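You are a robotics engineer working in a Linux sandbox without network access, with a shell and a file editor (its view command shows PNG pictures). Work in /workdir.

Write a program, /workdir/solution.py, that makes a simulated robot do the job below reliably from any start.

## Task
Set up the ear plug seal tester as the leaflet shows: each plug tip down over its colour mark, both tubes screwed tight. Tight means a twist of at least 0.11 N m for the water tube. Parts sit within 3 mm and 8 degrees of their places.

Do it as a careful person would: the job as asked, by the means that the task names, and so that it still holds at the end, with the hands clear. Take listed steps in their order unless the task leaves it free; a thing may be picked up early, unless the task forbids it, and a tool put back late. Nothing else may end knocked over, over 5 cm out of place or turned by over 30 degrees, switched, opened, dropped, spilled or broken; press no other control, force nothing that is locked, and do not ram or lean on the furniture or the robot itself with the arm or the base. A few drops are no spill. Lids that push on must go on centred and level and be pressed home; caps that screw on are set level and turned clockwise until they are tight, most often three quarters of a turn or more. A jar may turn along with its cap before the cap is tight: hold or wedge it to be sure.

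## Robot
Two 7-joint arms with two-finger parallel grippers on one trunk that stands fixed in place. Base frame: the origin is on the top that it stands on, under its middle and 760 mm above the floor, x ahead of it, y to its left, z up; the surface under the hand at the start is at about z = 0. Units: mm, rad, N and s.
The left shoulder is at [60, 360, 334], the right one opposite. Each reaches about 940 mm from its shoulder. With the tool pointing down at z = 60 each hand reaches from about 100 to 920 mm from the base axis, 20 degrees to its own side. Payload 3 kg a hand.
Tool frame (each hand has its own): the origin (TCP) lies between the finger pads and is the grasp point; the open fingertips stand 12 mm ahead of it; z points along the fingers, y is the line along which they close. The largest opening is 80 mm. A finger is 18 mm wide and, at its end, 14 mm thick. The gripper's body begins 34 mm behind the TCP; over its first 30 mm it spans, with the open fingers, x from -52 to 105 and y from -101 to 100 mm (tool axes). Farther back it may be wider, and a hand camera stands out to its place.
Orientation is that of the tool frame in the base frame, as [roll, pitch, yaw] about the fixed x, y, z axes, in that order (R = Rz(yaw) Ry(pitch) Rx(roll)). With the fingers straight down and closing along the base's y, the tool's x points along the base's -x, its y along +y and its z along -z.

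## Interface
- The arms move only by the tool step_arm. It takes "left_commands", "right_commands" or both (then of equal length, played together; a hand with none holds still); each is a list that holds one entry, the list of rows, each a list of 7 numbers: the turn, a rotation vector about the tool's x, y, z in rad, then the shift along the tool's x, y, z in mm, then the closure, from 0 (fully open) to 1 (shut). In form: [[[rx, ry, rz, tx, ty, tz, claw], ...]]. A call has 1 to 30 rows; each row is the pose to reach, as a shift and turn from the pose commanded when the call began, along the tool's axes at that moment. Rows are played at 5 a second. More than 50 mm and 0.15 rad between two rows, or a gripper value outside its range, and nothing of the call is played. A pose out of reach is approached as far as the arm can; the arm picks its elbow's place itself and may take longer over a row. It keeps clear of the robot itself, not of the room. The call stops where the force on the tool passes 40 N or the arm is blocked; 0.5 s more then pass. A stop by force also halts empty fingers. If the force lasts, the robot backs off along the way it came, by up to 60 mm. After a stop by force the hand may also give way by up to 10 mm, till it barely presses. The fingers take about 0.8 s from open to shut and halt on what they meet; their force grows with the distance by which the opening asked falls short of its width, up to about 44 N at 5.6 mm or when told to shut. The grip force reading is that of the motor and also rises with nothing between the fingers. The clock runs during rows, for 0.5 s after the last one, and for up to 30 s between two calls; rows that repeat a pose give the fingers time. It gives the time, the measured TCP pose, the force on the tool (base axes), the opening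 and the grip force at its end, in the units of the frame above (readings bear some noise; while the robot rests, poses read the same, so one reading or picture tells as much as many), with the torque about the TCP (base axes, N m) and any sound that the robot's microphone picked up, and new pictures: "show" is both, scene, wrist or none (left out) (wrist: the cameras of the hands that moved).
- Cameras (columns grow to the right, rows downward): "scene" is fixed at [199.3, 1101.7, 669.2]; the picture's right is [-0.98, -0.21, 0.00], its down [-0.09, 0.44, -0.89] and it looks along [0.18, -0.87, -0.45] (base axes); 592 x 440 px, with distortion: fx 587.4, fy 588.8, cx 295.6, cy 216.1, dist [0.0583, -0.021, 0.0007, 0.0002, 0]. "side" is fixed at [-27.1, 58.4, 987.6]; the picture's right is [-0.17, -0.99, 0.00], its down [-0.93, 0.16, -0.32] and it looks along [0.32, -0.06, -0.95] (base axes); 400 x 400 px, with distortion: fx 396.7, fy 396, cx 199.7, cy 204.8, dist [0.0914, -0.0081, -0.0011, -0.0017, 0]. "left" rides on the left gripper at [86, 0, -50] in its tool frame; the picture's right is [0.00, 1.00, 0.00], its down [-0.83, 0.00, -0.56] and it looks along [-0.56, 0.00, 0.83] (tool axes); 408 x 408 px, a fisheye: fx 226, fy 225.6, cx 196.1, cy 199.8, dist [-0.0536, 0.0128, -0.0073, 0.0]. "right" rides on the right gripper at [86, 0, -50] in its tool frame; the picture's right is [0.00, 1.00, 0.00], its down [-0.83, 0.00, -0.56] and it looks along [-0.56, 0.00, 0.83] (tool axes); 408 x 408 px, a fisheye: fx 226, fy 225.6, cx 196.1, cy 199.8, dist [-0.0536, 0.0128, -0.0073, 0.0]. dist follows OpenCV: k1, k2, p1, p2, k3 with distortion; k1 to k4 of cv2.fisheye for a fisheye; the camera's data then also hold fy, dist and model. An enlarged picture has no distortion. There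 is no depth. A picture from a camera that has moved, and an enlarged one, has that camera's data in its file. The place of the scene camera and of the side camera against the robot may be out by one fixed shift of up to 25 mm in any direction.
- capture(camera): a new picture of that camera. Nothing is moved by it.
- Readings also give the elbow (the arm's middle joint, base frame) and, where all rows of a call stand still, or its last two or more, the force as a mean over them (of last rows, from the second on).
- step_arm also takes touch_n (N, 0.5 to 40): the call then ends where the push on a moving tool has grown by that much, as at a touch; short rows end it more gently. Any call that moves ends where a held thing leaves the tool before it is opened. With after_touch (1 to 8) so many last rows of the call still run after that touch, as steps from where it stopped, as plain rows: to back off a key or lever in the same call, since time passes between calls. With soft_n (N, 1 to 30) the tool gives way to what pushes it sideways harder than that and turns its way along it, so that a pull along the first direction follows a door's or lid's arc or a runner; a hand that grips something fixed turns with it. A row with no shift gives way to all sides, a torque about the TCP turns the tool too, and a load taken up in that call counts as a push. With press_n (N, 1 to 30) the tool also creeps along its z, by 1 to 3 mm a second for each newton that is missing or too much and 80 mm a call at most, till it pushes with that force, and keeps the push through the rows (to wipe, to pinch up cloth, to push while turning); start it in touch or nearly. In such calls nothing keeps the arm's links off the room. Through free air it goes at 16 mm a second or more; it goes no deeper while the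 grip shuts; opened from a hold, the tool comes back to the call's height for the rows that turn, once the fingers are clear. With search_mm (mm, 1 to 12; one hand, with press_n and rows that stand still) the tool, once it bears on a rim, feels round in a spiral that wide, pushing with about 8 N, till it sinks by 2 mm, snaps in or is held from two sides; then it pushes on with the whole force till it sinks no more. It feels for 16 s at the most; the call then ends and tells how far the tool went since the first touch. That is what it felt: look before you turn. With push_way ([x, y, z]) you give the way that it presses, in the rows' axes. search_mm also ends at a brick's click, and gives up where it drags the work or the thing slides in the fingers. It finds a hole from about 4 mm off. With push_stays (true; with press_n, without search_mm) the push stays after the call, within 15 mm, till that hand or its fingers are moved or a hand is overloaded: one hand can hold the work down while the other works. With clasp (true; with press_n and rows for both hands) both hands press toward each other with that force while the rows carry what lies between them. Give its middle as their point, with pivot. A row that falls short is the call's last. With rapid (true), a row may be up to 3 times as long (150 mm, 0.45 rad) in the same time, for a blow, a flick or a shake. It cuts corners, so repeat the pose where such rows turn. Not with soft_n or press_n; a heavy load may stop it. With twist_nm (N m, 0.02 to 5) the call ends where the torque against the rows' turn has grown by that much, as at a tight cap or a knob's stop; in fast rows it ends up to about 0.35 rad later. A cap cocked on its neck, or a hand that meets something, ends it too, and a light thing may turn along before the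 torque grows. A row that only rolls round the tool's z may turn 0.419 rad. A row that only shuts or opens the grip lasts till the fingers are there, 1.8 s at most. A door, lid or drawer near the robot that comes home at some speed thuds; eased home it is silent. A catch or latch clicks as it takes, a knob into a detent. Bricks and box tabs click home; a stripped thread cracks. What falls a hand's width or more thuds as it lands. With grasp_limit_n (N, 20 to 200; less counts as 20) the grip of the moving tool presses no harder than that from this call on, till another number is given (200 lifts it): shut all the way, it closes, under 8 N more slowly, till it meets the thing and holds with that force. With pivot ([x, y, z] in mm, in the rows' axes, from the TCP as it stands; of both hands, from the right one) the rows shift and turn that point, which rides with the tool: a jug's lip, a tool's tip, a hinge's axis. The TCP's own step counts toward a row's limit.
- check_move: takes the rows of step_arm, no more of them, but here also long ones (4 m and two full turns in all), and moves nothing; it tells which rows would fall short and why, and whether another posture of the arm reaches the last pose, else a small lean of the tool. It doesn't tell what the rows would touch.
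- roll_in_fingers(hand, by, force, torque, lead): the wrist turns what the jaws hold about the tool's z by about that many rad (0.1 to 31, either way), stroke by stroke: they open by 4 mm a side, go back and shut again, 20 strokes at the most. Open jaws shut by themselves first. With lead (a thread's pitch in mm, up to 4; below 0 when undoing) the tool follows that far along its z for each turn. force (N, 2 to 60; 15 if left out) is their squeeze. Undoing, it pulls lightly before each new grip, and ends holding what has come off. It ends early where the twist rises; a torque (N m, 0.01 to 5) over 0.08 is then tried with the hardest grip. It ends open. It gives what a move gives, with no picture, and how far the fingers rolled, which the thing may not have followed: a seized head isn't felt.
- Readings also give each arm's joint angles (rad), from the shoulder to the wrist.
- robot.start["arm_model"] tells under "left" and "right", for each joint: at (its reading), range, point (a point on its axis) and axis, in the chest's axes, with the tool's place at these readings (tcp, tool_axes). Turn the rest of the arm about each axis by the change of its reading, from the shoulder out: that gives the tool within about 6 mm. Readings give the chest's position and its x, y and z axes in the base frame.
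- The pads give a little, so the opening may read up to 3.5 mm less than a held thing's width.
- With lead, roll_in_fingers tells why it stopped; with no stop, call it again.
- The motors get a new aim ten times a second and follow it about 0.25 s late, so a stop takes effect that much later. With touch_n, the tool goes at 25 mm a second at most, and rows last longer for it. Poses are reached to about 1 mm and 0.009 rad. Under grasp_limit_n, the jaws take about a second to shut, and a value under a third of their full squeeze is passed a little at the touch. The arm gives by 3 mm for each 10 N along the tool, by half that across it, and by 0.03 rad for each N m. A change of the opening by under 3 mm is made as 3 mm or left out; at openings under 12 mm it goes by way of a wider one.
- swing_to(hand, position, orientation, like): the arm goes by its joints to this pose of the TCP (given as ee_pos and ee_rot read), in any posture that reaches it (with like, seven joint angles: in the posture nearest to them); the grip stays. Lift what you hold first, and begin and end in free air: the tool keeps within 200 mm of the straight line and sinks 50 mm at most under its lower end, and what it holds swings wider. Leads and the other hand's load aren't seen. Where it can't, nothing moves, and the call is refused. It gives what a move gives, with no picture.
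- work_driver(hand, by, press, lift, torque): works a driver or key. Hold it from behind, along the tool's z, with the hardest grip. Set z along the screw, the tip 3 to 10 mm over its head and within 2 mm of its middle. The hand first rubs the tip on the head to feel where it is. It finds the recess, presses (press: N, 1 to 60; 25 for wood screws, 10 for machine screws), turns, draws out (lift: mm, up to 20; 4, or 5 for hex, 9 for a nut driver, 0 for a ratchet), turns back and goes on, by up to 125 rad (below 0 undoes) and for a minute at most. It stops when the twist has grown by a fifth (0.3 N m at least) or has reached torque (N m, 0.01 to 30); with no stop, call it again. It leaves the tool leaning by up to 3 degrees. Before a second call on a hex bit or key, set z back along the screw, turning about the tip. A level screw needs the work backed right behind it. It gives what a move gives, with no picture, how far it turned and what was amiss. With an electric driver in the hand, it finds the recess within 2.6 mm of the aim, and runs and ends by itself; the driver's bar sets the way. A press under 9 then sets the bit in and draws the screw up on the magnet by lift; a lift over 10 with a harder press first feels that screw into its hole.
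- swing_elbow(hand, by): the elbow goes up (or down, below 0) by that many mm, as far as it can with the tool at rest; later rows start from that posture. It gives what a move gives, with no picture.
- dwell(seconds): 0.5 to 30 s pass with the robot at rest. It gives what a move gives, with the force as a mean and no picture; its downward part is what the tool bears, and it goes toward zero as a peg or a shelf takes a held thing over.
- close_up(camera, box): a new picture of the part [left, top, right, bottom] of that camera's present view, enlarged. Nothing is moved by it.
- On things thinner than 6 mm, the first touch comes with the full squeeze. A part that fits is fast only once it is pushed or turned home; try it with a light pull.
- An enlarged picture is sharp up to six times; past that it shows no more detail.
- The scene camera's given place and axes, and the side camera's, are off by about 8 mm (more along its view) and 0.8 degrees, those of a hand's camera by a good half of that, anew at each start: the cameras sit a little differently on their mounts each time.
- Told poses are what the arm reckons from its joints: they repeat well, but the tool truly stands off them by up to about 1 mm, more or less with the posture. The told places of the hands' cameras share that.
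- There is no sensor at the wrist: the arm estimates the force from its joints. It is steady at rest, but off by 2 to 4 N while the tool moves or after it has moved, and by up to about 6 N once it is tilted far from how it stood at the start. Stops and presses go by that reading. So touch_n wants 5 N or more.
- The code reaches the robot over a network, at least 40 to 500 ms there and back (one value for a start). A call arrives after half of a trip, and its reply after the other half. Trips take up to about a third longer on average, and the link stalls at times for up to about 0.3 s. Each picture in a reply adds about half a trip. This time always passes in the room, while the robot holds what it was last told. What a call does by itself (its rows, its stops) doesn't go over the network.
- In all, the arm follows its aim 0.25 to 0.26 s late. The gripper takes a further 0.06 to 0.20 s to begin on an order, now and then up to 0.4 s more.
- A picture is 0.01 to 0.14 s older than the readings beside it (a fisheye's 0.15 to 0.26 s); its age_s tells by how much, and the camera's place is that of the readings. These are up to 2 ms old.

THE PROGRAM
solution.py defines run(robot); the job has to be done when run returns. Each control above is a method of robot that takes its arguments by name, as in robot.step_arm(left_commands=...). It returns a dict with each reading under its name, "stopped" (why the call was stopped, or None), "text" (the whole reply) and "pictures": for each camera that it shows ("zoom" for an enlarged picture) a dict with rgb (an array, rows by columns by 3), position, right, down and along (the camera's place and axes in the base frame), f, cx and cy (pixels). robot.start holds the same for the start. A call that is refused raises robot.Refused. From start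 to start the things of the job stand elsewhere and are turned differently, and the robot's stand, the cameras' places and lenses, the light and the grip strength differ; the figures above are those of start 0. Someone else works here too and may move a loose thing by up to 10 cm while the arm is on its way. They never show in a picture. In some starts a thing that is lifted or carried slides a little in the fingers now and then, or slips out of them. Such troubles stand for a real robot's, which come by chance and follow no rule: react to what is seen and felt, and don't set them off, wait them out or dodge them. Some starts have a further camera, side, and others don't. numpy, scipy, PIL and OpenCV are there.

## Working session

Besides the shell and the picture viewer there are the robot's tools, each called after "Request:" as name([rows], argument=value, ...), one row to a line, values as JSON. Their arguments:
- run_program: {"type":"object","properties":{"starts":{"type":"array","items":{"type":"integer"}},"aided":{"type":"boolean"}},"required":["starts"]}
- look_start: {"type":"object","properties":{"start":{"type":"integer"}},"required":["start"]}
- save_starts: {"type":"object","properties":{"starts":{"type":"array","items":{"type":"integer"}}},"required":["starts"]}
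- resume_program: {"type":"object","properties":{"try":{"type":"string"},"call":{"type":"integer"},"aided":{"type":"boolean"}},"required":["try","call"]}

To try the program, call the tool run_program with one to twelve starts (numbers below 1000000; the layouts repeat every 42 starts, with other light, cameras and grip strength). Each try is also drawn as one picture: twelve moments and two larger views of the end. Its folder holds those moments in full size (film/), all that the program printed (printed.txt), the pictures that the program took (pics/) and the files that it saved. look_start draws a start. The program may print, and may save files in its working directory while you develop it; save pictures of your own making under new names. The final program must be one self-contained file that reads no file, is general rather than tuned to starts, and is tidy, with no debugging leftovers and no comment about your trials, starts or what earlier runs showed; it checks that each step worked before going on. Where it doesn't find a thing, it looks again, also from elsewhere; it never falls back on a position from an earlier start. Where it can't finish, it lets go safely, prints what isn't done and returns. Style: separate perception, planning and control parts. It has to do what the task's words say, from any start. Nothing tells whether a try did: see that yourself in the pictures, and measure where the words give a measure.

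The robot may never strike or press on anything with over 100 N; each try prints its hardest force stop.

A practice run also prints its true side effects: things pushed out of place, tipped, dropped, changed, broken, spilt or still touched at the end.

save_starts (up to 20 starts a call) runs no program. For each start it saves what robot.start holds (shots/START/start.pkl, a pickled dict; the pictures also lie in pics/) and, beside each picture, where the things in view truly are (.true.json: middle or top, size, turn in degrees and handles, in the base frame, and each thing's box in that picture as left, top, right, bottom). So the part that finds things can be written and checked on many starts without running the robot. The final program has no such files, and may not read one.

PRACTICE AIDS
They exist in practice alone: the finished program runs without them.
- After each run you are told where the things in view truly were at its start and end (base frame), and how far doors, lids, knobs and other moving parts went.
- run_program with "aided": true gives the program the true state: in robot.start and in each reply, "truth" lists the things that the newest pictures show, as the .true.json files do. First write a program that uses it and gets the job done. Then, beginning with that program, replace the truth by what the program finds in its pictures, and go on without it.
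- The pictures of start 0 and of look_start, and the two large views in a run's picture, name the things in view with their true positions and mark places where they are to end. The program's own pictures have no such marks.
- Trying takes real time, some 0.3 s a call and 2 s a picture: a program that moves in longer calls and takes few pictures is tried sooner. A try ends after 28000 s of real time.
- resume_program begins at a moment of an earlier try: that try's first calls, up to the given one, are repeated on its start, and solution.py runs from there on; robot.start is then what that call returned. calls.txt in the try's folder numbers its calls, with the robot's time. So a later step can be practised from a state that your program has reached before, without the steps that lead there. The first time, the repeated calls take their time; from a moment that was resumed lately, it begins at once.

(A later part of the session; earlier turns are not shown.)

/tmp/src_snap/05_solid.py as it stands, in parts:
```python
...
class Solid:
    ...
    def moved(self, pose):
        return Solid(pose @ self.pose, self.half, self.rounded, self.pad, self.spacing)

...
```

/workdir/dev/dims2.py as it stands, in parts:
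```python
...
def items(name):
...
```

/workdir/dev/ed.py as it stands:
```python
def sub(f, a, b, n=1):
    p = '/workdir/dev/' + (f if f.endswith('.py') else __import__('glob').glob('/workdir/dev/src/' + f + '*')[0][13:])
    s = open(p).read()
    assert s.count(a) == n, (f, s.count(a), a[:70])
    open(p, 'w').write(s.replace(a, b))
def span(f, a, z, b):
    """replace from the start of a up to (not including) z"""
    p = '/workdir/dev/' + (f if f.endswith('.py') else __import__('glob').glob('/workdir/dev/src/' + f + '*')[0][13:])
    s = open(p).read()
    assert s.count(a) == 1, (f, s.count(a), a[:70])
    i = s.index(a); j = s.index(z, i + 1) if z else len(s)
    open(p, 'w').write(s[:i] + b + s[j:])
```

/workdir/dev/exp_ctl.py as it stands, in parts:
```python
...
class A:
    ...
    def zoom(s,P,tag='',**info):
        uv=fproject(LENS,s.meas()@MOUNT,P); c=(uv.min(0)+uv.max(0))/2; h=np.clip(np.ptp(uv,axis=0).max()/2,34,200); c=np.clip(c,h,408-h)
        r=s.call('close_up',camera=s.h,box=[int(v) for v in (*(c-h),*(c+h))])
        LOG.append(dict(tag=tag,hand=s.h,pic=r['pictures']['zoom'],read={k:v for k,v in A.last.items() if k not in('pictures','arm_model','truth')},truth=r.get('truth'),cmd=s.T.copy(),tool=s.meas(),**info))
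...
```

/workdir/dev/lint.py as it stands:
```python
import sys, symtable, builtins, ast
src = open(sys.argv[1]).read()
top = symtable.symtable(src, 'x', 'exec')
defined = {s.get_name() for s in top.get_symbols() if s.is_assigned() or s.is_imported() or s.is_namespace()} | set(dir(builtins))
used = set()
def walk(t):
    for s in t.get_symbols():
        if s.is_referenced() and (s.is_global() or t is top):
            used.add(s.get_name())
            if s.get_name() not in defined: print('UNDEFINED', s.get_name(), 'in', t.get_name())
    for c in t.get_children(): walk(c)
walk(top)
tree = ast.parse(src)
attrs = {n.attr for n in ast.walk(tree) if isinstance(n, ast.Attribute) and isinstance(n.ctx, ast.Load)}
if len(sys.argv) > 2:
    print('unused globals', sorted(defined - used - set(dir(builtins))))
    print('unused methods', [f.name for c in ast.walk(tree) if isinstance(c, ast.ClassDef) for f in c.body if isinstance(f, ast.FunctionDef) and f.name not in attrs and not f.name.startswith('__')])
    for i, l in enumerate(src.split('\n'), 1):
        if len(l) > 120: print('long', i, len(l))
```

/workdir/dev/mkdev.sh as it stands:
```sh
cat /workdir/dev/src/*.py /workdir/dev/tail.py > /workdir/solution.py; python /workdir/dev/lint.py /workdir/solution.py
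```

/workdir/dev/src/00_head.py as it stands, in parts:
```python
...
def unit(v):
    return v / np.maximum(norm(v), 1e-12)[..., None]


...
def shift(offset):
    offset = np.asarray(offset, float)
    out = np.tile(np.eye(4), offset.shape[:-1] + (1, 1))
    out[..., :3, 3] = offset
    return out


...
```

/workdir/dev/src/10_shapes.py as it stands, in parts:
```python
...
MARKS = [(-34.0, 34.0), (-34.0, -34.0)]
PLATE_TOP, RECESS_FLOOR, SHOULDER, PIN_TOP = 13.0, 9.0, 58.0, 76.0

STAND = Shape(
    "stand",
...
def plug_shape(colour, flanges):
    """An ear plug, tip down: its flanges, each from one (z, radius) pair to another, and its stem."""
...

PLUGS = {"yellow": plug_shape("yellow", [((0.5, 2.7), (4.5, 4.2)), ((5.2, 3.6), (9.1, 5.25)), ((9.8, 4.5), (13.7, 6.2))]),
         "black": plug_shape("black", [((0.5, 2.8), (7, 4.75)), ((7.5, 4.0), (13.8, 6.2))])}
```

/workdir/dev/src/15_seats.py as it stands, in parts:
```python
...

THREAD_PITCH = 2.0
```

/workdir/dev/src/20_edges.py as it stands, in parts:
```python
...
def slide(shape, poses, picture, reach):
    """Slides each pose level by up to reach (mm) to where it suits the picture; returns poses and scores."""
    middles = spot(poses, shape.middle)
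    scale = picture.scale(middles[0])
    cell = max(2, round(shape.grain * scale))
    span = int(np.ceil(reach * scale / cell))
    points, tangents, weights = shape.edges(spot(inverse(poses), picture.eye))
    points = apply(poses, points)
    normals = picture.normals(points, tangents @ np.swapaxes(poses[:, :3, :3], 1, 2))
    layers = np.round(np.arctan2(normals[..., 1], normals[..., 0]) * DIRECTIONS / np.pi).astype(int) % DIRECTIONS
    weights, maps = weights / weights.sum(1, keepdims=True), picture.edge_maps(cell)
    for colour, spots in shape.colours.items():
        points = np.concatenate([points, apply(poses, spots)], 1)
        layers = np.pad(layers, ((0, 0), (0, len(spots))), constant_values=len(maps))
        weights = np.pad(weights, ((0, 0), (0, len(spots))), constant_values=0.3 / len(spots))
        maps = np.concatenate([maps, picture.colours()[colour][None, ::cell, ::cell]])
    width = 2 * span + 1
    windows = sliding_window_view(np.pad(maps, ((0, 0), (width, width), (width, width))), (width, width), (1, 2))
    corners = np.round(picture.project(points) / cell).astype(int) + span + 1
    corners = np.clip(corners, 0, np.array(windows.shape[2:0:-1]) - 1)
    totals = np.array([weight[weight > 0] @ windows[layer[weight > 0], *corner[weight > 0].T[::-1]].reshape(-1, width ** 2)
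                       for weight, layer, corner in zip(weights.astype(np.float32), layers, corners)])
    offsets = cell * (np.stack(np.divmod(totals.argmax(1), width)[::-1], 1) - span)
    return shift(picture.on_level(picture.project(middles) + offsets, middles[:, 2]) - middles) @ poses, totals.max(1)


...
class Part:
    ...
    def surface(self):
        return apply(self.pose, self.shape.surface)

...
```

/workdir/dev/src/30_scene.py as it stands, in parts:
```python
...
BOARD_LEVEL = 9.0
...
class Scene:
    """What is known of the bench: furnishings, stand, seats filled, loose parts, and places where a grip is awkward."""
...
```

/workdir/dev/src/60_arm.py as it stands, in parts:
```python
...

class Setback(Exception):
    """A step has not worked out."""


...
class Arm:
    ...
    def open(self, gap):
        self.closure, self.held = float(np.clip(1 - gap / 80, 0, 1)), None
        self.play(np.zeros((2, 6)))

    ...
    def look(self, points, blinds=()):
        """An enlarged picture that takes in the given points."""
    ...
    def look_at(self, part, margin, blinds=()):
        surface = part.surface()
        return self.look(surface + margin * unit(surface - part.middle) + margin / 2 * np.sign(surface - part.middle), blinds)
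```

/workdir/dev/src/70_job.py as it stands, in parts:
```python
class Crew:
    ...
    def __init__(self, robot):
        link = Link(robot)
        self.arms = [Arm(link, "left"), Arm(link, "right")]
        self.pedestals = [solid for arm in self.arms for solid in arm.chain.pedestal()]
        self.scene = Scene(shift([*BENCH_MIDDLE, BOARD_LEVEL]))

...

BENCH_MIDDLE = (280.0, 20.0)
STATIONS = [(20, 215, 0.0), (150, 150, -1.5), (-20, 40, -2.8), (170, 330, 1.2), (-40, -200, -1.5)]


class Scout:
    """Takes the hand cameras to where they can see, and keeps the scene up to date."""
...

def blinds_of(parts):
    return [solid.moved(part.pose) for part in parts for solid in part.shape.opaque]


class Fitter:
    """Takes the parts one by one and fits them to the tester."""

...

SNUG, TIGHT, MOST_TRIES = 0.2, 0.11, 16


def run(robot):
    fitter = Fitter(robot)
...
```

```bash
cd /workdir/dev; cat src/30* src/40*
```

```text
def furnishings():
    """Keep-out zones in the stand's frame: leaflet, mouse, laptop, tripod, ear block and plug case."""
    laptop = turn(Z, 0.45)
    return [Solid(shift([244, 135, 124]) @ turn(Y, 0.524), [1, 211, 153], pad=3),
            block((252, 362), (-80, 350), (-9, 135)),
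            Solid(shift([177, -401, 8]) @ turn(Z, 0.68), [40, 21, 9], pad=9),
            Solid(shift([313, -590, 36]) @ laptop, [125, 170, 45], pad=5),
            Solid(shift([203, -640, 155]) @ laptop, [25, 170, 165], pad=10),
            block((-93, 127), (-650, -535), (-9, 410), pad=10),
            block((-107, 113), (-710, -505), (-9, 31)),
            block((-70, 6), (428, 540), (-9, 33), pad=2),
            block((-88, 24), (446, 522), (-9, 33), pad=2),
            drum(24, (-9, 32), (358, -136))]


BOARD_LEVEL = 9.0
BOARD = [block((-92, 148), (-350, 350), (-BOARD_LEVEL, 0)), block((-57, -31), (-260, -160), (0, 19)),
         block((64, 104), (171, 179), (0, 8)), block((64, 104), (281, 289), (0, 8))]
MAST = [block((-65, 62), (-50, 50), (0, 105)), block((-190, 5), (-35, 35), (0, 950), pad=10)]


class Scene:
    """What is known of the bench: furnishings, stand, seats filled, loose parts, and places where a grip is awkward."""

    def __init__(self, stand):
        self.bench = self.stand = stand
        self.board = [solid.moved(stand) for solid in BOARD]
        self.room = [solid.moved(stand) for solid in furnishings()] + MAST
        self.loose, self.filled, self.awkward = [], [], []

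    def seated(self, seat):
        return Part(seat.shape, self.stand @ seat.pose)

    def tester(self):
        return [Part(STAND, self.stand)] + [self.seated(seat) for seat in self.filled]

    def solids(self, but=None):
        return (self.room + self.board + [solid for part in self.tester() for solid in part.solids()]
                + [solid.padded(2) for part in self.loose if part is not but for solid in part.solids()])

    def level(self, points):
        """The height of the table, the board, the stand's plate or the deck under each point."""
        out = np.zeros(points.shape[:-1])
        for solid in [self.board[0]] + [part.solids()[0] for part in self.tester() if not part.shape.is_round]:
            over = (np.abs(solid.local(points)[..., :2]) < solid.half[:2]).all(-1)
            out = np.where(over, spot(solid.pose)[2] + solid.half[2], out)
        return out

    def flat_spots(self):
        """For each side of the stand: places clear of the board's edge, the handiest first."""
        grid = np.mgrid[-35:250:25, 115:320:25, 0:1].reshape(3, -1).T
        for side in (1, -1):
            spots = apply(self.bench, grid[np.argsort(norm(grid - [50, 150, 0]))] * [1, side, 1])
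            spots[:, 2] = self.level(spots)
            yield spots[np.ptp(self.level(spots[:, None] + 40 * heading(around(8))), axis=1) < 1]


def mark_colours(picture, stand):
    """The colour of the mark by each of the stand's two stations."""
    marks = apply(stand, np.array([dots(2, PLATE_TOP, centre) for centre in MARKS]))
    first, second = sample(picture.colours()["yellow"], picture.project(marks)).mean(1)
    return ("yellow", "black") if first >= second else ("black", "yellow")


def candidates(shape, pictures, scene):
    """Parts of one shape that pictures from one place may show on the bench, the likeliest first."""
    grid = np.mgrid[-40:720:40, -600:601:40, 0:1].reshape(3, -1).T.astype(float)
    grid[:, 2] = scene.level(grid)
    middles = grid + 0.7 * shape.middle
    margins = np.array([np.minimum(uv := p.project(middles), p.size - uv).min(1) * p.shows(middles) for p in pictures])
    resting, known, guesses = resting_poses(shape, quick=True), scene.tester() + scene.loose, []
    for point, middle, margin, index in zip(grid, middles, margins.max(0), margins.argmax(0)):
        picture = pictures[index]
        if margin > 10 and all(picture.has_colour(colour, middle, 22 + 0.5 * shape.height) for colour in shape.colours):
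            poses, scores = slide(shape, shift(point) @ resting, picture, 24)
            poses = poses[np.argsort(-scores)[:2]]
            weight = credibility(Part(shape, poses[0]), picture, known)
            if weight > 0.3:
                guesses.append((weight * scores.max(), poses, picture))
    parts = []
    for _, poses, picture in sorted(guesses, key=lambda guess: -guess[0])[:10]:
        parts.append(best_fit(shape, poses, [picture]))
        parts[-1].score *= credibility(parts[-1], picture, known)
    parts.sort(key=lambda part: -part.score)
    return [part for i, part in enumerate(parts) if all(norm(part.middle - p.middle) > 20 for p in parts[:i])]


def steadied(part, eye, scene):
    """The nearest pose in which the part stands or lies flat, and is seen from the eye in the same place."""
    tilt, rests = angle_between(part.axis, Z), np.radians([0, part.shape.lying_tilt, 180])
    pose = turn(unit(np.cross(Z, part.axis)), rests[np.abs(rests - tilt).argmin()] - tilt, part.middle) @ part.pose
    ray = part.middle - eye
    return shift(ray * (scene.level(part.middle) - apply(pose, part.shape.surface)[:, 2].min()) / ray[2]) @ pose


def both_ways(shape, pose):
    """A pose and, for a cup, whose ends look much alike, the pose with its ends swapped."""
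    return pose @ turn(X, [0, np.pi] if shape is CUP else [0], shape.middle)


def end_signs(pose, picture):
    """How well a cup's ends suit a pose: by the edge of its floor and, if it stands, by its bright rim."""
    floor = Match(CUP_FLOOR, pose, picture, 0.6)
    ends = picture.project(apply(pose, np.r_[dots(18, 0, count=400), dots(18, 40, count=400)]))
    apart = norm(picture.project(apply(pose, floor.points))[:, None] - ends).min(1) > max(floor.reach, 2)
    paleness = np.log(cv2.GaussianBlur(picture.rgb.astype(np.float32), (0, 0), 1.0).min(2) + 6)
    rim, inside = (apply(pose, dots(radius, 40, count=64)) for radius in (17.3, 15.7))
    contrast = np.tanh((sample(paleness, picture.project(rim)) - sample(paleness, picture.project(inside))) / 0.04)
    return (floor.trust(floor.errors(pose))[apart].sum() / len(CUP_FLOOR.rims)
            + 0.5 * abs(pose[2, 2]) * np.mean(contrast * picture.shows(rim)) + 0.05 * pose[2, 2])


def locate(guess, pictures, scene, reach):
    """A loose part as the pictures show it, sought in all its attitudes within reach of a guess."""
    shape, resting = guess.shape, resting_poses(guess.shape)
    free = seek(shape, shift(guess.middle - spot(resting, shape.middle)) @ resting, pictures, reach, 4)
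    free = likeliest([free, seek(shape, guess.pose[None], pictures, reach)])
    free = likeliest([free, seek(shape, both_ways(shape, free.pose), pictures, 3)])
    flat = seek(shape, both_ways(shape, steadied(free, pictures[-1].eye, scene)), pictures, 8, doubt=LEVEL)
    part = flat if flat.score > 0.85 * free.score else free
    if shape is CUP:
        part.pose = max(both_ways(shape, part.pose), key=lambda pose: sum(end_signs(pose, p) for p in pictures))
    return part


def credibility(part, picture, known):
    """From 0 to 1: low for a part that is half hidden, is seen against a known part, or would stand inside one."""
    solids = [solid for other in known for solid in other.solids()]
    core = (part.surface() + part.middle) / 2
    if any(solid.distance(core).min() < -2 for solid in solids):
        return 0.0
    beyond = part.middle + 300 * unit(part.middle - picture.eye)
    backed = any(solid.cuts(picture.eye, beyond) for solid in solids)
    return (0.55 if backed else 1) * ramp(Match(part.shape, part.pose, picture, 1).share, 0.4, 0.9)


def locate_held(part, picture, tool):
    """A part in the fingers, where it may have slid and tipped about the line along which they close."""
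    tipped = turn(tool[:3, 1], np.linspace(-0.42, 0.42, 13), spot(tool, 6 * Z)) @ part.pose
    ways = [way * d for way in (Z, tool[:3, 2], part.axis) for d in np.arange(-12, 13, 1.5)]
    options = dict(doubt=np.array([0.02, 0.3, 0.05, 1.2, 0.6, 4]), axes=tool)
    stayed = best_fit(part.shape, [part.pose], [picture], **options)
    slid = seek(part.shape, (shift(ways)[:, None] @ tipped).reshape(-1, 4, 4), [picture], 0, 5, **options)
    found = stayed if stayed.score > 0.9 * slid.score else slid
    return trued(found, part, picture.eye, spot(tool)) if part.shape.is_round else found


def trued(found, expected, eye, grasp):
    """One picture tells a round part's distance and slight lean poorly; these are taken from how it was gripped."""
    pose, ray = found.pose, unit(found.middle - eye)
    if angle_between(found.axis, expected.axis) < 0.065:
        pose = swing(found.axis, expected.axis, found.middle) @ pose
    gripped = spot(expected.pose, spot(inverse(expected.pose), grasp) * Z)
    depth = np.linalg.lstsq(np.c_[ray, pose[:3, 2]], gripped - spot(pose), rcond=0.2)[0][0]
    return Part(found.shape, shift(np.clip(depth, -2.5, 2.5) * ray) @ pose, found.score)


def locate_seated(part, picture):
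    """A part at its seat, where it may stand too high or askew."""
    leans = [np.eye(4)] + [turn(axis, 0.15, spot(part.pose)) for axis in heading(around(6))]
    poses = [shift(rise * Z) @ lean @ part.pose for rise in range(0, 20, 2) for lean in leans]
    options = dict(doubt=np.array([0.1, 0.1, 0.05, 1, 1, 3]))
    home = best_fit(part.shape, [part.pose], [picture], **options)
    other = likeliest([seek(part.shape, np.array(poses), [picture], 2, **options),
                       best_fit(part.shape, shift(np.outer([3, 6, 9], Z)) @ part.pose, [picture], **options)])
    return home if home.score > 0.85 * other.score else other


# ======================================================================================
# Planning
# ======================================================================================

SELF_CLEARANCE = 28.0


def hand_solids(gap):
    """The gripper in its tool frame: fingers, body, side box, camera and its stalk."""
    solids = []
    for side in (-1, 1):
        solids.append(block((-9, 9), side * (gap / 2 + np.array([0, 14])), (-10, 12), spacing=6))
        solids.append(block((-10.5, 10.5), side * (gap / 2 + np.array([7, 24])), (-35, -8)))
    return solids + [
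        block((-22, 22), (-102, 102), (-150, -34), spacing=24, pad=2),
        block((-53, -22), (-18, 18), (-84, -35), spacing=18, pad=2),
        Solid(shift([88, 0, -67]) @ turn(Y, -0.6), [15, 15, 14], spacing=15, pad=3),
        block((22, 80), (-8, 8), (-100, -66), spacing=35, pad=2)]


class Space:
    """What one arm has to keep clear of: solids, the other arm, and a floor, which is the table top.

    The hand keeps further off the other arm than the links do, as the robot demands.
    """

    def __init__(self, solids, other_arm=(), floor=0.0):
        self.floor = floor
        self.solids = solids + [solid.padded(SELF_CLEARANCE) for solid in other_arm]
        self.leeway = SELF_CLEARANCE * (np.arange(len(self.solids)) >= len(solids))[:, None]
        self.frames = inverse(np.array([solid.pose for solid in self.solids]))
        self.half, self.rounded, self.pad = (np.array([[getattr(solid, name)] for solid in self.solids])
                                             for name in ("half", "rounded", "pad"))

    def distances(self, points):
        """From each solid (rows) to each of the points (columns)."""
        return surface_distance(apply(self.frames, points), self.half, self.rounded) - self.pad

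    def distance(self, points):
        """How far points on the arm's links stay from everything."""
        gaps = self.distances(points.reshape(-1, 3)) + self.leeway
        return np.minimum(gaps.min(0).reshape(points.shape[:-1]), points[..., 2] - self.floor)

    def clearance(self, body, poses, enough=20.0):
        """How far solids that ride on a frame stay from everything, at each pose of that frame."""
        out, back = np.full(len(poses), enough), inverse(poses)
        for piece in body:
            points = apply(poses, piece.points())
            out = np.minimum(out, points[..., 2].min(1) - piece.pad - self.floor)
            close = self.distances(spot(poses, spot(piece.pose))) < norm(piece.half) + piece.pad + enough
            for index in np.flatnonzero(close.any(1)):
                solid, which = self.solids[index], close[index] & (out > -8)
                if which.any():
                    gaps = solid.distance(points[which]).min(1) - piece.pad
                    if np.median(solid.half) < 30 and gaps.min() < 30:
                        gaps = np.minimum(gaps, piece.distance(apply(back[which], solid.points())).min(1) - solid.pad)
                    out[which] = np.minimum(out[which], gaps)
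        return out


def signed_angle(axis, a, b):
    return np.arctan2(np.cross(a, b) @ axis, np.sum(a * b, -1) - (a @ axis) * (b @ axis))


def two_turns(first, second, a, b, branch):
    """Angles about two square axes, the second applied first, that take direction a to b."""
    a, b = np.broadcast_arrays(unit(a), unit(b))
    u, v = b @ first, a @ second
    rest = 1 - u * u - v * v
    w = branch * np.sqrt(np.where(rest > 0, rest, np.nan))
    between = np.stack([u, v, w], -1) @ np.array([first, second, np.cross(first, second)])
    return signed_angle(first, between, b), signed_angle(second, a, between)


class Chain:
    """One arm's kinematics and the balls that cover its links."""

    def __init__(self, model, chest):
        self.at, self.limits = np.array(model["at"]), np.array(model["range"])
        self.points = apply(chest, np.array(model["point"]))
        self.axes = unit(np.array(model["axis"]) @ chest[:3, :3].T)
        tool = shift(model["tcp"])
        tool[:3, :3] = Rotation.from_matrix(np.array(model["tool_axes"]).T).as_matrix()
        self.tool_at = chest @ tool
        shoulder, _, upper, elbow, wrist, _, flange = self.points
        forearm = self.axes[4] * np.sign(self.axes[4] @ (wrist - elbow))
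        balls = [(2, shoulder + f * (upper - shoulder), 62) for f in (0.35, 0.6, 0.85)]
        balls += [(3, elbow + d * self.axes[3], 62) for d in (-50, 50)]
        balls += [(4, wrist - d * forearm, 60) for d in (290, 220, 0)]
        balls += [(4, wrist - d * forearm + 75 * self.axes[5], 52) for d in (150, 75, 0)]
        balls += [(5, flange - d * self.tool_at[:3, 2], 52) for d in (147, 92, 37)]
        self.ball_links, self.ball_centres, self.radii = (np.array(column) for column in zip(*balls))

    def joint(self, index, change):
        return turn(self.axes[index], change, self.points[index])

    def links(self, joints):
        moves = [self.joint(i, joints[..., i] - self.at[i]) for i in range(7)]
        return list(itertools.accumulate(moves, np.matmul))

    def tool(self, joints):
        return self.links(joints)[-1] @ self.tool_at

    def balls(self, joints):
        links = self.links(joints)
        return np.stack([spot(links[i], c) for i, c in zip(self.ball_links, self.ball_centres)], -2)

    def pedestal(self):
        x, y, z = self.points[0]
        column = [drum(radius, (0, top), (x, y), pad=2) for radius, top in ((73, 35), (68, 70), (64, 105), (60, z))]
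        return column + [block((x - 155, x + 17), (y - 95, y + 95), (0, 16), pad=1),
                         block((x - 155, x + 8), (y - 84, y + 84), (0, 100), pad=2)]

    def solids(self, joints):
        """The moving links, as obstacles for the other arm."""
        shoulder = Solid(shift(self.points[0]) @ turn(self.axes[0], joints[0]), [0, 70, 30], pad=64)
        return [shoulder] + [Solid(shift(c), [0, 0, 0], pad=r + 10) for c, r in zip(self.balls(joints), self.radii)]

    def postures(self, pose, last=None):
        """Joint angles that reach a pose, for each of many angles of the last joint."""
        last = np.linspace(*self.limits[6], 64) if last is None else last
        shoulder, elbow, wrist = self.points[[0, 3, 4]]
        rest = pose @ inverse(self.tool_at) @ self.joint(6, self.at[6] - last)
        upper, lower = shoulder - elbow, wrist - elbow
        reach = norm(spot(rest, wrist) - shoulder)
        cosine = (upper @ upper + lower @ lower - reach ** 2) / (2 * norm(upper) * norm(lower))
        bend = signed_angle(self.axes[3], lower, upper)
        q4 = bend - np.sign(bend) * np.arccos(np.where(np.abs(cosine) < 1, cosine, np.nan))
        found = []
        for wrist_branch, shoulder_branch in itertools.product((-1, 1), repeat=2):
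            q5, q6 = two_turns(self.axes[4], self.axes[5], spot(inverse(rest), shoulder) - wrist,
                               spot(self.joint(3, -q4), shoulder) - wrist, wrist_branch)
            ball = (rest @ self.joint(5, -q6) @ self.joint(4, -q5) @ self.joint(3, -q4))[:, :3, :3]
            q1, q2 = two_turns(self.axes[0], self.axes[1], self.axes[2], ball @ self.axes[2], shoulder_branch)
            twist = (self.joint(1, -q2) @ self.joint(0, -q1))[:, :3, :3] @ ball
            q3 = signed_angle(self.axes[2], self.axes[1], twist @ self.axes[1])
            found.append(np.stack([q1, q2, q3, q4, q5, q6, last - self.at[6]], -1) + self.at)
        found = np.concatenate(found)
        found = found[np.isfinite(found).all(1)]
        middle = self.limits.mean(1)
        found = (found - middle + np.pi) % (2 * np.pi) - np.pi + middle
        return found[self.slack(found).min(1) > 0.04]

    def follow(self, joints, pose):
        """The posture that the arm slides into when its tool goes straight to a pose, or None."""
        for _ in range(40):
            links = np.array(self.links(joints))
            tool = links[-1] @ self.tool_at
            error = np.r_[to_step(pose @ inverse(tool))[:3], (spot(pose) - spot(tool)) / 300]
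            if norm(error) < 1e-3:
                return joints if self.slack(joints).min() > 0 else None
            axes = np.einsum("nij,nj->ni", links[:, :3, :3], self.axes)
            arms = spot(tool) - np.einsum("nij,nj->ni", links[:, :3, :3], self.points) - spot(links)
            jacobian = np.c_[axes, np.cross(axes, arms) / 300]
            step = jacobian @ np.linalg.solve(jacobian.T @ jacobian + 1e-3 * np.eye(6), error)
            joints = joints + step * min(1, 0.2 / norm(step))
        return None

    def slack(self, joints):
        """How far each joint is from its end; the stretched elbow counts as an end."""
        low = np.maximum(self.limits[:, 0], [-9, -9, -9, 0.68, -9, -9, -9])
        return np.minimum(joints - low, self.limits[:, 1] - joints)

    def strain(self, joints):
        """Low for postures with the elbow up and all joints far from their ends."""
        near_end = np.maximum(0, 1 - self.slack(joints) / 0.35)
        awkward = ramp(np.abs(joints[..., [1, 3, 4]]), np.array([1.1, 2.8, 1.8]), np.array([1.5, 3.0, 2.6]))
        return 2.0 * (near_end ** 2).sum(-1) + 3.0 * awkward.sum(-1) + np.square(joints[..., [2, 4]]) @ [0.5, 0.15]


class Router:
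    """Finds clear postures and joint paths for one arm and what rides on its tool."""

    def __init__(self, chain, space, body):
        self.chain, self.space, self.body = chain, space, body

    def link_clearance(self, joints):
        gaps = self.space.distance(self.chain.balls(joints)) - self.chain.radii
        return gaps[..., 1:].min(-1)

    def posture(self, pose, near=None):
        """The easiest clear posture for a pose, or None, and its cost."""
        found = self.chain.postures(pose)
        cost = self.chain.strain(found) + (0 if near is None else 0.15 * norm(found - near))
        best = np.argsort(cost)[:30]
        best = best[self.link_clearance(found[best]) > 12]
        return (found[best[0]], cost[best[0]]) if len(best) else (None, np.inf)

    def can_slide(self, joints, pose):
        reached = self.chain.follow(joints, pose)
        return reached is not None and self.link_clearance(reached) > 12

    def is_clear(self, a, b):
        """Whether the straight joint path keeps a margin that grows with the distance from its ends."""
        joints = np.linspace(a, b, 4 + int(norm(b - a) / 0.04))
        if self.link_clearance(joints)[1:-1].min() < min(10, *self.link_clearance(joints[[0, -1]]) - 2):
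            return False
        poses = self.chain.tool(joints)
        gaps = self.space.clearance(self.body, poses)
        way = np.r_[0, np.cumsum(norm(np.diff(spot(poses), axis=0)))]
        need = np.minimum(np.minimum(gaps[0] + 0.1 * way, gaps[-1] + 0.1 * (way[-1] - way)) - 3, 14)
        return bool((gaps >= need).all())

    def route(self, start, goal, barred=()):
        """Postures from start to goal with clear straight paths between them, or None."""
        nodes = [start, goal]
        for joints in (start, goal, (start + goal) / 2):
            for rise in (50, 120, 220, 330):
                found = self.chain.postures(shift(rise * Z) @ self.chain.tool(joints))
                nodes += list(found[np.argsort(norm(found - joints))[:1]])
            nodes += [np.array([joints[0] + joints[2], lean, 0, bend, 0, np.pi - bend - lean, joints[6]])
                      for lean, bend in ((-0.6, 2.6), (-0.5, 2.1))]
        detours = np.linspace(start, goal, 60) + np.random.default_rng(len(barred)).normal(0, 0.3, (60, 7))
        route = self.search(np.array(nodes), barred)
        route = self.search(np.r_[nodes, detours], barred) if route is None else route
        return None if route is None else [start] + [end for leg in zip(route, route[1:]) for end in self.pieces(*leg)]

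    def pieces(self, a, b):
        """The ends of the pieces of a joint path, each so nearly straight that the robot takes no way of its own."""
        track = spot(self.chain.tool(np.linspace(a, b, 15)))
        bulge = norm(track - np.linspace(track[0], track[-1], 15)).max()
        if bulge < 150 and track[[0, -1], 2].min() - track[:, 2].min() < 30:
            return [b]
        return self.pieces(a, (a + b) / 2) + self.pieces((a + b) / 2, b)

    def search(self, nodes, barred):
        """The shortest clear way from the first to the second of some postures, by way of the others, or None."""
        usable = (self.space.clearance(self.body, self.chain.tool(nodes)) > 16) & (self.chain.slack(nodes).min(1) > 0)
        usable[:2] = True
        nodes = nodes[usable]
        queue, reached = [(0.0, 0.0, [0])], set()
        while queue:
            _, length, path = heapq.heappop(queue)
            here = path[-1]
            if here in reached:
                continue
            if len(path) > 1:
                leg = nodes[path[-2:]]
                if any(np.abs(leg - b).max() < 0.1 for b in barred) or not self.is_clear(*leg):
                    continue
            if here == 1:
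                return nodes[path]
            reached.add(here)
            for other in set(range(len(nodes))) - reached:
                onward = length + 0.2 + norm(nodes[other] - nodes[here])
                heapq.heappush(queue, (onward + norm(nodes[1] - nodes[other]), onward, path + [other]))
        return None
```

```bash
cd /workdir/dev; cat src/50*; cat src/*.py > ../tmp/final.py; python lint.py ../tmp/final.py x; ls ../runs/004_start3/pics ../runs/005_start17/pics ../pics | grep -v json | tr '\n' ' ' | cut -c1-900
```

```text
CLUTTER = block((-300, 1000), (-800, 800), (0, 84))
TRANSIT_HEIGHT = 98.0
LEAST_STRAIN = 0.3
UPRIGHT_PRICE, LYING_PRICE = 2, 8
SIGHT_LINE = Solid(shift([55, 0, -24]) @ turn(Y, 0.72), [35, 0, 0], spacing=7)


@dataclass(eq=False)
class Grip:
    """A way to hold a part: the tool's pose in the part's frame, the part's width there, and a cost."""
    pose: np.ndarray
    width: float
    cost: float

    @property
    def from_above(self):
        return self.pose[2, 2] < -0.999


def round_grips(shape, width, section, heights):
    """Grips across a round section of a part, from above and leaning to all degrees."""
    axis = np.outer(np.arange(*section, 0.5), Z)
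    own, hand = Space(shape.solids, floor=-np.inf), hand_solids(width + 1)
    leans, least = np.radians([14, 26, 36, 44, 52, 60, 75, 90, 108, 128, 140]), 4 if shape in PLUGS.values() else 8
    for lean, (rank, height), aside in itertools.product([0, *leans, *-leans], enumerate(heights), (0, 4, 7.5, 10.5)):
        pose = shift([aside * np.sign(lean), 0, height]) @ turn(Y, lean) @ DOWN
        on_pads = np.clip(8.5 - np.abs(apply(inverse(pose), axis) - 3 * Z).max(1), 0, 3).sum() / 2
        if (lean or not aside) and on_pads > least and own.clearance(hand, pose[None])[0] > 0.2:
            yield Grip(pose, width, 1.5 * abs(lean) + 0.5 * bool(lean) + 0.3 * rank + 0.03 * aside
                       + 2 * ramp(on_pads, 22, 11) + 7 * (on_pads < 11 or aside > 8))


def end_grips(shape):
    """Grips on both ends of a round part that lies on its side."""
    lying = lying_poses(shape)[0]
    for spin, aside in itertools.product((np.pi / 2, -np.pi / 2), (0, 4, -4, 7, -7)):
        tool = shift([0, aside, max(2 * shape.radius - 5, 13.5)]) @ DOWN @ turn(Z, spin)
        yield Grip(inverse(lying) @ tool, shape.height, 4.5 + 0.1 * aside ** 2 + 2 * (shape in PLUGS.values()))


def deck_grips():
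    """Grips across the deck's width and, at a price, across one of its necks."""
    for lean in np.radians([0, 14, -14, 26, -26, 38, -38]):
        raised = shift((12 * np.cos(lean) + 9 * abs(np.sin(lean)) + 1.4) * Z) @ turn(Y, lean) @ DOWN
        for y, spin in itertools.product((0, 22, -22), (np.pi / 2, -np.pi / 2)):
            yield Grip(shift(y * Y) @ turn(Z, spin) @ raised, 48, 3 * abs(lean) + 0.05 * abs(y))
        for centre, spin in itertools.product(SEATS, around(8)):
            yield Grip(shift([*centre, 10]) @ turn(Z, spin) @ raised, 28.3, 3 * abs(lean) + 3 + abs(np.sin(spin)))


SECTIONS = {CUP: [(36, (2, 40), (34, 39, 28, 10, 3))],
            TUBE: [(34, (18, 74), (61, 68, 32)), (38.8, (0, 16), (8, 3, -1))],
            CANAL: [(26, (20, 29.5), (33.3, 29, 25, 21)), (20, (1, 20), (6, 2))],
            **{plug: [(6.2, (20, 29.5), (31.5, 28, 33, 24)), (11.5, (4, 14), (11, 6))] for plug in PLUGS.values()}}


@functools.cache
def grips(shape):
    kinds = [deck_grips()] if shape is DECK else [end_grips(shape)] + [round_grips(shape, *s) for s in SECTIONS[shape]]
    return sorted(itertools.chain(*kinds), key=lambda grip: grip.cost)


@dataclass
class Approach:
    """A tool pose at a part, the opening that the fingers come or go with, and the posture that reaches it."""
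    pose: np.ndarray
    back: float
    opening: float
    joints: np.ndarray
    cost: float

    @property
    def near(self):
        """The pose from which the hand comes in along its fingers."""
        return self.pose @ shift(-self.back * Z)


@dataclass
class Plan:
    """How one arm takes a part and where it puts it: on its seat, or somewhere to be gripped anew."""
    grip: Grip
    pick: Approach
    goal: np.ndarray
    place: Approach
    final: bool
    cost: float

    @property
    def on_tester(self):
        return self.final or self.goal[2, 3] > SHOULDER


class Planner:
    """Plans how one arm takes a part and puts it down, shunning tool poses that have failed before.

    `admits` has the last word on whether the arm can get to a tool pose.
    """

    def __init__(self, part, chain, joints, space, shunned, admits):
        self.part, self.chain, self.joints, self.space, self.shunned = part, chain, joints, space, shunned
        self.admits, self.tool, self.memory = admits, chain.tool(joints), {}

    def clear_poses(self, poses, back, openings):
        """Cost, opening and pose, for the tool poses that the hand can come into and be lifted out of.

        Poses that have failed cost more. The one that the hand is about to reach costs less and needs less room.
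        """
        at_hand = np.array([is_close(pose, self.tool, 70, 0.2) for pose in poses])
        for rank, opening in enumerate(openings):
            hand = hand_solids(opening)
            fits = self.space.clearance(hand, poses, 2.0) + 1.7 * at_hand > 1
            if fits.any() and opening <= 80:
                free = poses[fits]
                ways = [free @ shift(-d * Z) for d in (0, back / 2, back)] + [shift(h * Z) @ free for h in (25, 60)]
                gaps = self.space.clearance(hand, np.concatenate(ways), 8.0).reshape(len(ways), -1).min(0)
                costs = rank + ramp(gaps, 8, 1) + 0.8 * ramp(self.space.clearance([SIGHT_LINE], free), 16, 4)
                for pose, gap, cost, bonus in zip(free, gaps, costs, at_hand[fits]):
                    if gap + 1.7 * bonus > 1:
                        failures = sum(is_close(pose, other, 25, 0.6) for other in self.shunned)
                        yield cost + 2 * failures ** 2 - bonus, opening, pose

    def approach(self, poses, grip, openings, joints):
        """The best of the tool poses for a grip, with the fingers at one of the openings, or None."""
        shape, poses = self.part.shape, poses[poses[..., 2, 2] < -0.45]
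        if not len(poses):
            return None
        back = 27 - apply(inverse(grip.pose), shape.surface)[:, 2].min() if shape.is_round else 40
        router, best = Router(self.chain, self.space, []), None
        for cost, opening, pose in sorted(self.clear_poses(poses, back, openings), key=lambda option: option[0]):
            if best and cost + LEAST_STRAIN >= best.cost:
                break
            posture, strain = router.posture(pose, joints)
            if cost + strain < (best.cost if best else np.inf):
                lifted = (shift(80 * Z) @ pose @ shift(-d * Z) for d in (0, back))
                if all(router.can_slide(posture, top) for top in lifted) and self.admits(pose, opening):
                    best = Approach(pose, back, opening, posture, cost + strain)
        return best

    @remembered
    def pick(self, grip, skew):
        """Round parts are taken at any turn about their axis; one that is only to be laid down, also askew."""
        part, pose, spins = self.part, self.part.pose, [0]
        if part.shape.is_round:
            leaning = np.arctan2(part.axis[1], part.axis[0]) * (angle_between(part.axis, Z) > 0.15)
            pose, spins = along(spot(pose), part.axis), leaning + around(24)
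        poses = turn(Z, skew, spot(pose, spot(grip.pose) * Z)) @ pose @ turn(Z, spins) @ grip.pose
        width = grip.width / np.cos(skew) + 28 * abs(np.tan(skew))
        return self.approach(poses, grip, (width + 18, np.clip(80, width + 6, width + 8)), self.joints)

    def place(self, grip, goal, joints):
        poses = goal @ grip.pose
        poses = poses[self.space.clearance(hand_solids(grip.width - 1.5)[:4], poses, 2.0) > 0.3]
        return self.approach(poses, grip, [min(grip.width + 12, 80)], joints)

    def plan(self, goals, price, limit):
        """The cheapest plan under a limit that brings the part to one of the goals; price 0 is for its seat."""
        shape, best = self.part.shape, None
        skews = (0, 0.35, -0.35, 0.65, -0.65) if abs(self.part.axis[2]) < 0.3 and price >= LYING_PRICE else (0,)
        ways = [(price + grip.cost + 2 * bool(skew) + 2 * abs(skew), grip, skew)
                for grip in grips(shape) for skew in skews if price or grip.from_above or not shape.is_round]
        for cost, grip, skew in sorted(ways, key=lambda way: way[0]):
            if cost + 2 * LEAST_STRAIN >= limit:
                break
            for goal in goals:
                pick = (goal[0] @ grip.pose)[2, 2] < -0.45 and self.pick(grip, skew)
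                place = pick and cost + pick.cost + LEAST_STRAIN < limit and self.place(grip, goal, pick.joints)
                if place and cost + pick.cost + place.cost < limit:
                    limit = cost + pick.cost + place.cost
                    best = Plan(grip, pick, place.pose @ inverse(grip.pose), place, not price, limit)
        return best


def upright_goals(part, scene):
    """The roomiest place to either side of the stand."""
    space = Space([solid for solid in scene.solids(but=part) if solid is not scene.board[0]])
    for spots in scene.flat_spots():
        room = space.distances(spots + 5 * Z).min(0)
        if room.max() > 32:
            yield shift(spots[np.minimum(room, 60).argmax()]) @ turn(Z, around(24))


def lying_poses(shape):
    """A round shape lying over the origin with its top toward x, rolled either way."""
    poses = turn(Y, np.radians(shape.lying_tilt)) @ turn(Z, [0, np.pi]) @ shift(-shape.middle)
    return shift(-lowest(shape.solids, poses[0]) * Z) @ poses


@functools.cache
def righting_hand(shape):
    """The room that the hand needs to take a shape, lying over the origin, so that it can be stood up."""
    upright = shift(SHOULDER * Z * (shape in PLUGS.values()))
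    for grip, lying in itertools.product(grips(shape), lying_poses(shape)):
        hand = hand_solids(grip.width + 18)
        if min(lowest(hand, pose @ grip.pose) for pose in (lying, upright)) > 1.5:
            return [solid.moved(lying @ grip.pose) for solid in hand]


def lying_goals(part, scene, headings, hand):
    """To either side of the stand, poses in which the part lies free at a new place, with room for a hand."""
    shape, lying = part.shape, lying_poses(part.shape)
    space = Space([solid.padded(6 * (solid is not scene.board[0])) for solid in scene.solids() + scene.awkward])
    room = [drum(shape.height / 2 + 20, (5, 80), spacing=20)] + hand
    for spots in scene.flat_spots():
        frames = shift(spots)[:, None] @ turn(Z, headings)
        free = space.clearance(room, frames.reshape(-1, 4, 4), 1.0).reshape(len(spots), -1) > 0
        best = np.minimum(free.mean(1), 0.7).argmax()
        if free.any():
            yield from (frames[best, free[best]] @ rest for rest in lying)


def goal_tiers(part, seat, scene):
    """Where a part may go next, with a price; each goal is a set of poses that differ by a turn about the vertical.

    Best is its seat, then upright on the board (a plug in its canal), then lying with its top away from the robot.
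    """
    shape, home = part.shape, scene.seated(seat).pose
    homes = home @ turn(Z, around(24 if shape.is_round else 2))
    yield 0, [homes]
    if not shape.is_round or (seat.thread and is_entered(part, seat, home)):
        return
    if shape in PLUGS.values():
        yield UPRIGHT_PRICE, [shift(rise * Z) @ homes for rise in (1.5, 4.5)]
    else:
        yield UPRIGHT_PRICE, upright_goals(part, scene)
    yield LYING_PRICE, lying_goals(part, scene, np.linspace(-0.8, 0.8, 7), righting_hand(shape))
    yield LYING_PRICE + 3, lying_goals(part, scene, np.linspace(-1.8, 1.8, 15), righting_hand(shape))
    yield LYING_PRICE + 9, lying_goals(part, scene, around(24), [])


def is_entered(part, seat, goal):
    """Whether a part stands in the opening of its seat, though perhaps not far in."""
    offset = spot(part.pose) - spot(goal)
    return norm(offset[:2]) < 4 and offset[2] < seat.depth and angle_between(part.axis, Z) < 0.2


def is_home(part, goal):
    offset = part.middle - spot(goal, part.shape.middle)
    return part.is_sure and norm(offset) < 2.6 and angle_between(part.axis, goal[:3, 2]) < 0.11


def is_close(a, b, distance, angle):
    return bool(norm(spot(a) - spot(b)) < distance and np.sum(a[:3, :3] * b[:3, :3]) > 1 + 2 * np.cos(angle))


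def over_goal(goal, held, tool):
    """The tool pose nearest to a given one that brings a part, held at a pose in the tool frame, to its goal."""
    now = tool @ held.pose
    if held.shape.is_round:
        return shift(spot(goal) - spot(now)) @ swing(now[:3, 2], goal[:3, 2], spot(now)) @ tool
    return goal @ turn(Z, np.pi * (goal[:3, 0] @ now[:3, 0] < 0)) @ inverse(held.pose)


def lowest(solids, pose):
    return min(apply(pose, solid.points())[:, 2].min() - solid.pad for solid in solids)


def raised(pose, body, least):
    """A tool pose lifted by at least so much, and till all that rides on the tool is over the clutter."""
    return shift(max(least, TRANSIT_HEIGHT - lowest(body, pose)) * Z) @ pose


def viewpoint(target, distance, yaw, tilt, aside):
    """The tool pose whose camera sees a target at a distance, and at an angle aside from its axis."""
    turned = turn(Z, yaw) @ DOWN @ turn(Y, tilt)
    return shift(target - spot(turned @ MOUNT @ turn(X, aside), distance * Z)) @ turned
unused globals ['run']
unused methods []
long 307 122
long 548 123
long 1478 126
../pics:  ../runs/004_start3/pics: 000_left.png 000_right.png 000_scene.png 000_side.png 001_zoom.png 002_zoom.png 003_zoom.png 004_zoom.png 005_zoom.png 006_zoom.png 007_zoom.png 008_zoom.png 009_zoom.png 010_zoom.png 011_zoom.png 013_zoom.png 014_zoom.png  ../runs/005_start17/pics: 000_left.png 000_right.png 000_scene.png 000_side.png 
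```

```bash
cd /workdir/dev; python -c "
from PIL import Image
import glob
f=sorted(glob.glob('../runs/004_start3/pics/0*zoom.png'))
W=Image.new('RGB',(7*160,2*160))
for i,p in enumerate(f): W.paste(Image.open(p).resize((160,160)),(i%7*160,i//7*160))
W.save('../tmp/a.png')"; ls ../runs/006_start1/pics | grep -v json | tr '\n' ' ' | cut -c1-300; find /workdir -iname '*leaf*' | head
```

```text
000_left.png 000_right.png 000_scene.png 000_side.png 005_right.png 006_zoom.png 008_zoom.png 011_zoom.png 015_zoom.png 016_zoom.png 019_left.png 
```

View /workdir/tmp/a.png

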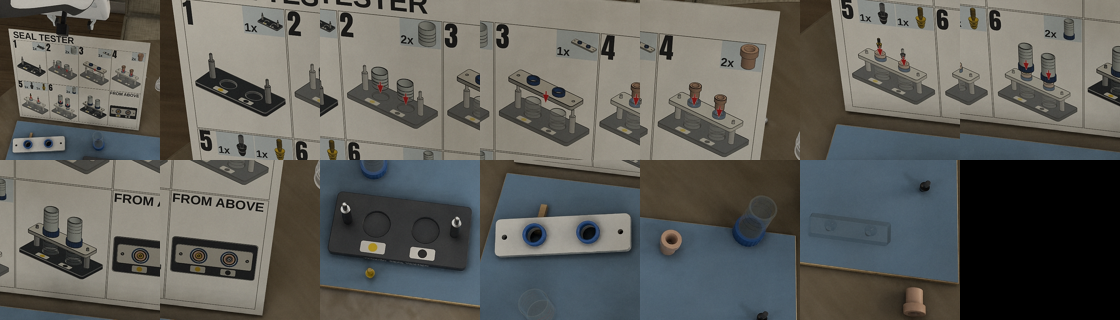

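```bash
cd /workdir/dev && export OMP_NUM_THREADS=1 && python - <<'E'
from ed import *
sub('70', '''SNUG, TIGHT, MOST_TRIES = 0.2, 0.11, 16


''', '')
sub('70', '''BENCH_MIDDLE = (280.0, 20.0)
STATIONS = [(20, 215, 0.0), (150, 150, -1.5), (-20, 40, -2.8), (170, 330, 1.2), (-40, -200, -1.5)]


''', '')
sub('70', 'Scene(shift([*BENCH_MIDDLE, BOARD_LEVEL]))', 'Scene(shift([*SEARCH_CENTRE, BOARD_LEVEL]))')
sub('60', '''
class Setback(Exception):''', '''
TIGHT = 0.11  # N m that a water tube has to bear
SNUG = 0.2  # growth of the torque, in N m, that ends a stroke
MOST_TRIES = 16  # moves and setbacks for one seat
SEARCH_CENTRE = (280.0, 20.0)  # where the cameras begin to look for the stand
# Camera places round the stand, as x, y and yaw for the left hand; those of the right hand are mirrored.
STATIONS = [(20, 215, 0.0), (150, 150, -1.5), (-20, 40, -2.8), (170, 330, 1.2), (-40, -200, -1.5)]


class Setback(Exception):''')
sub('70', '''def blinds_of(parts):
    return [solid.moved(part.pose) for part in parts for solid in part.shape.opaque]


''', '')
sub('30', '''def mark_colours(''', '''def blinds_of(parts):
    """The solids by which some parts hide what is behind them."""
    return [solid.moved(part.pose) for part in parts for solid in part.shape.opaque]


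def mark_colours(''')
sub('15', '''

THREAD_PITCH = 2.0
''', '')
sub('10', '''PLATE_TOP, RECESS_FLOOR, SHOULDER, PIN_TOP = 13.0, 9.0, 58.0, 76.0
''', '''PLATE_TOP, RECESS_FLOOR, SHOULDER, PIN_TOP = 13.0, 9.0, 58.0, 76.0
THREAD_PITCH = 2.0
''')
span('10', 'PLUGS = {"yellow"', None, '''FLANGES = {"yellow": [((0.5, 2.7), (4.5, 4.2)), ((5.2, 3.6), (9.1, 5.25)), ((9.8, 4.5), (13.7, 6.2))],
           "black": [((0.5, 2.8), (7, 4.75)), ((7.5, 4.0), (13.8, 6.2))]}
PLUGS = {colour: plug_shape(colour, flanges) for colour, flanges in FLANGES.items()}
''')
span('20', '    totals = np.array([weight', '    offsets = cell', '''    totals = np.array([weight[used] @ windows[layer[used], corner[used, 1], corner[used, 0]].reshape(-1, width ** 2)
                       for weight, used, layer, corner in zip(np.float32(weights), weights > 0, layers, corners)])
''')
sub('60', '''        surface = part.surface()
        return self.look(surface + margin * unit(surface - part.middle) + margin / 2 * np.sign(surface - part.middle), blinds)
''', '''        outward = part.surface() - part.middle
        return self.look(part.surface() + margin * (unit(outward) + np.sign(outward) / 2), blinds)
''')
E
tail -c 200 src/15*; sh mkdev.sh; cat src/*.py > ../tmp/final.py; python lint.py ../tmp/final.py x; python -c "import ast,sys;print(sys.version)"; python -m pycodestyle --version 2>&1 | head -1
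```

```text
           + [Seat(PLUGS[colour], shift([*c, SHOULDER + 13]), 17, 8) for c, colour in zip(SEATS, mark_colours)]
            + [Seat(TUBE, shift([*c, SHOULDER + 10]), 33, 5, thread=6) for c in SEATS])
unused globals ['plug_shape', 'run']
unused methods []
3.13.15 (main, Aug  5 2026, 12:25:43) [GCC 15.3.0]
python3.13: No module named pycodestyle
```

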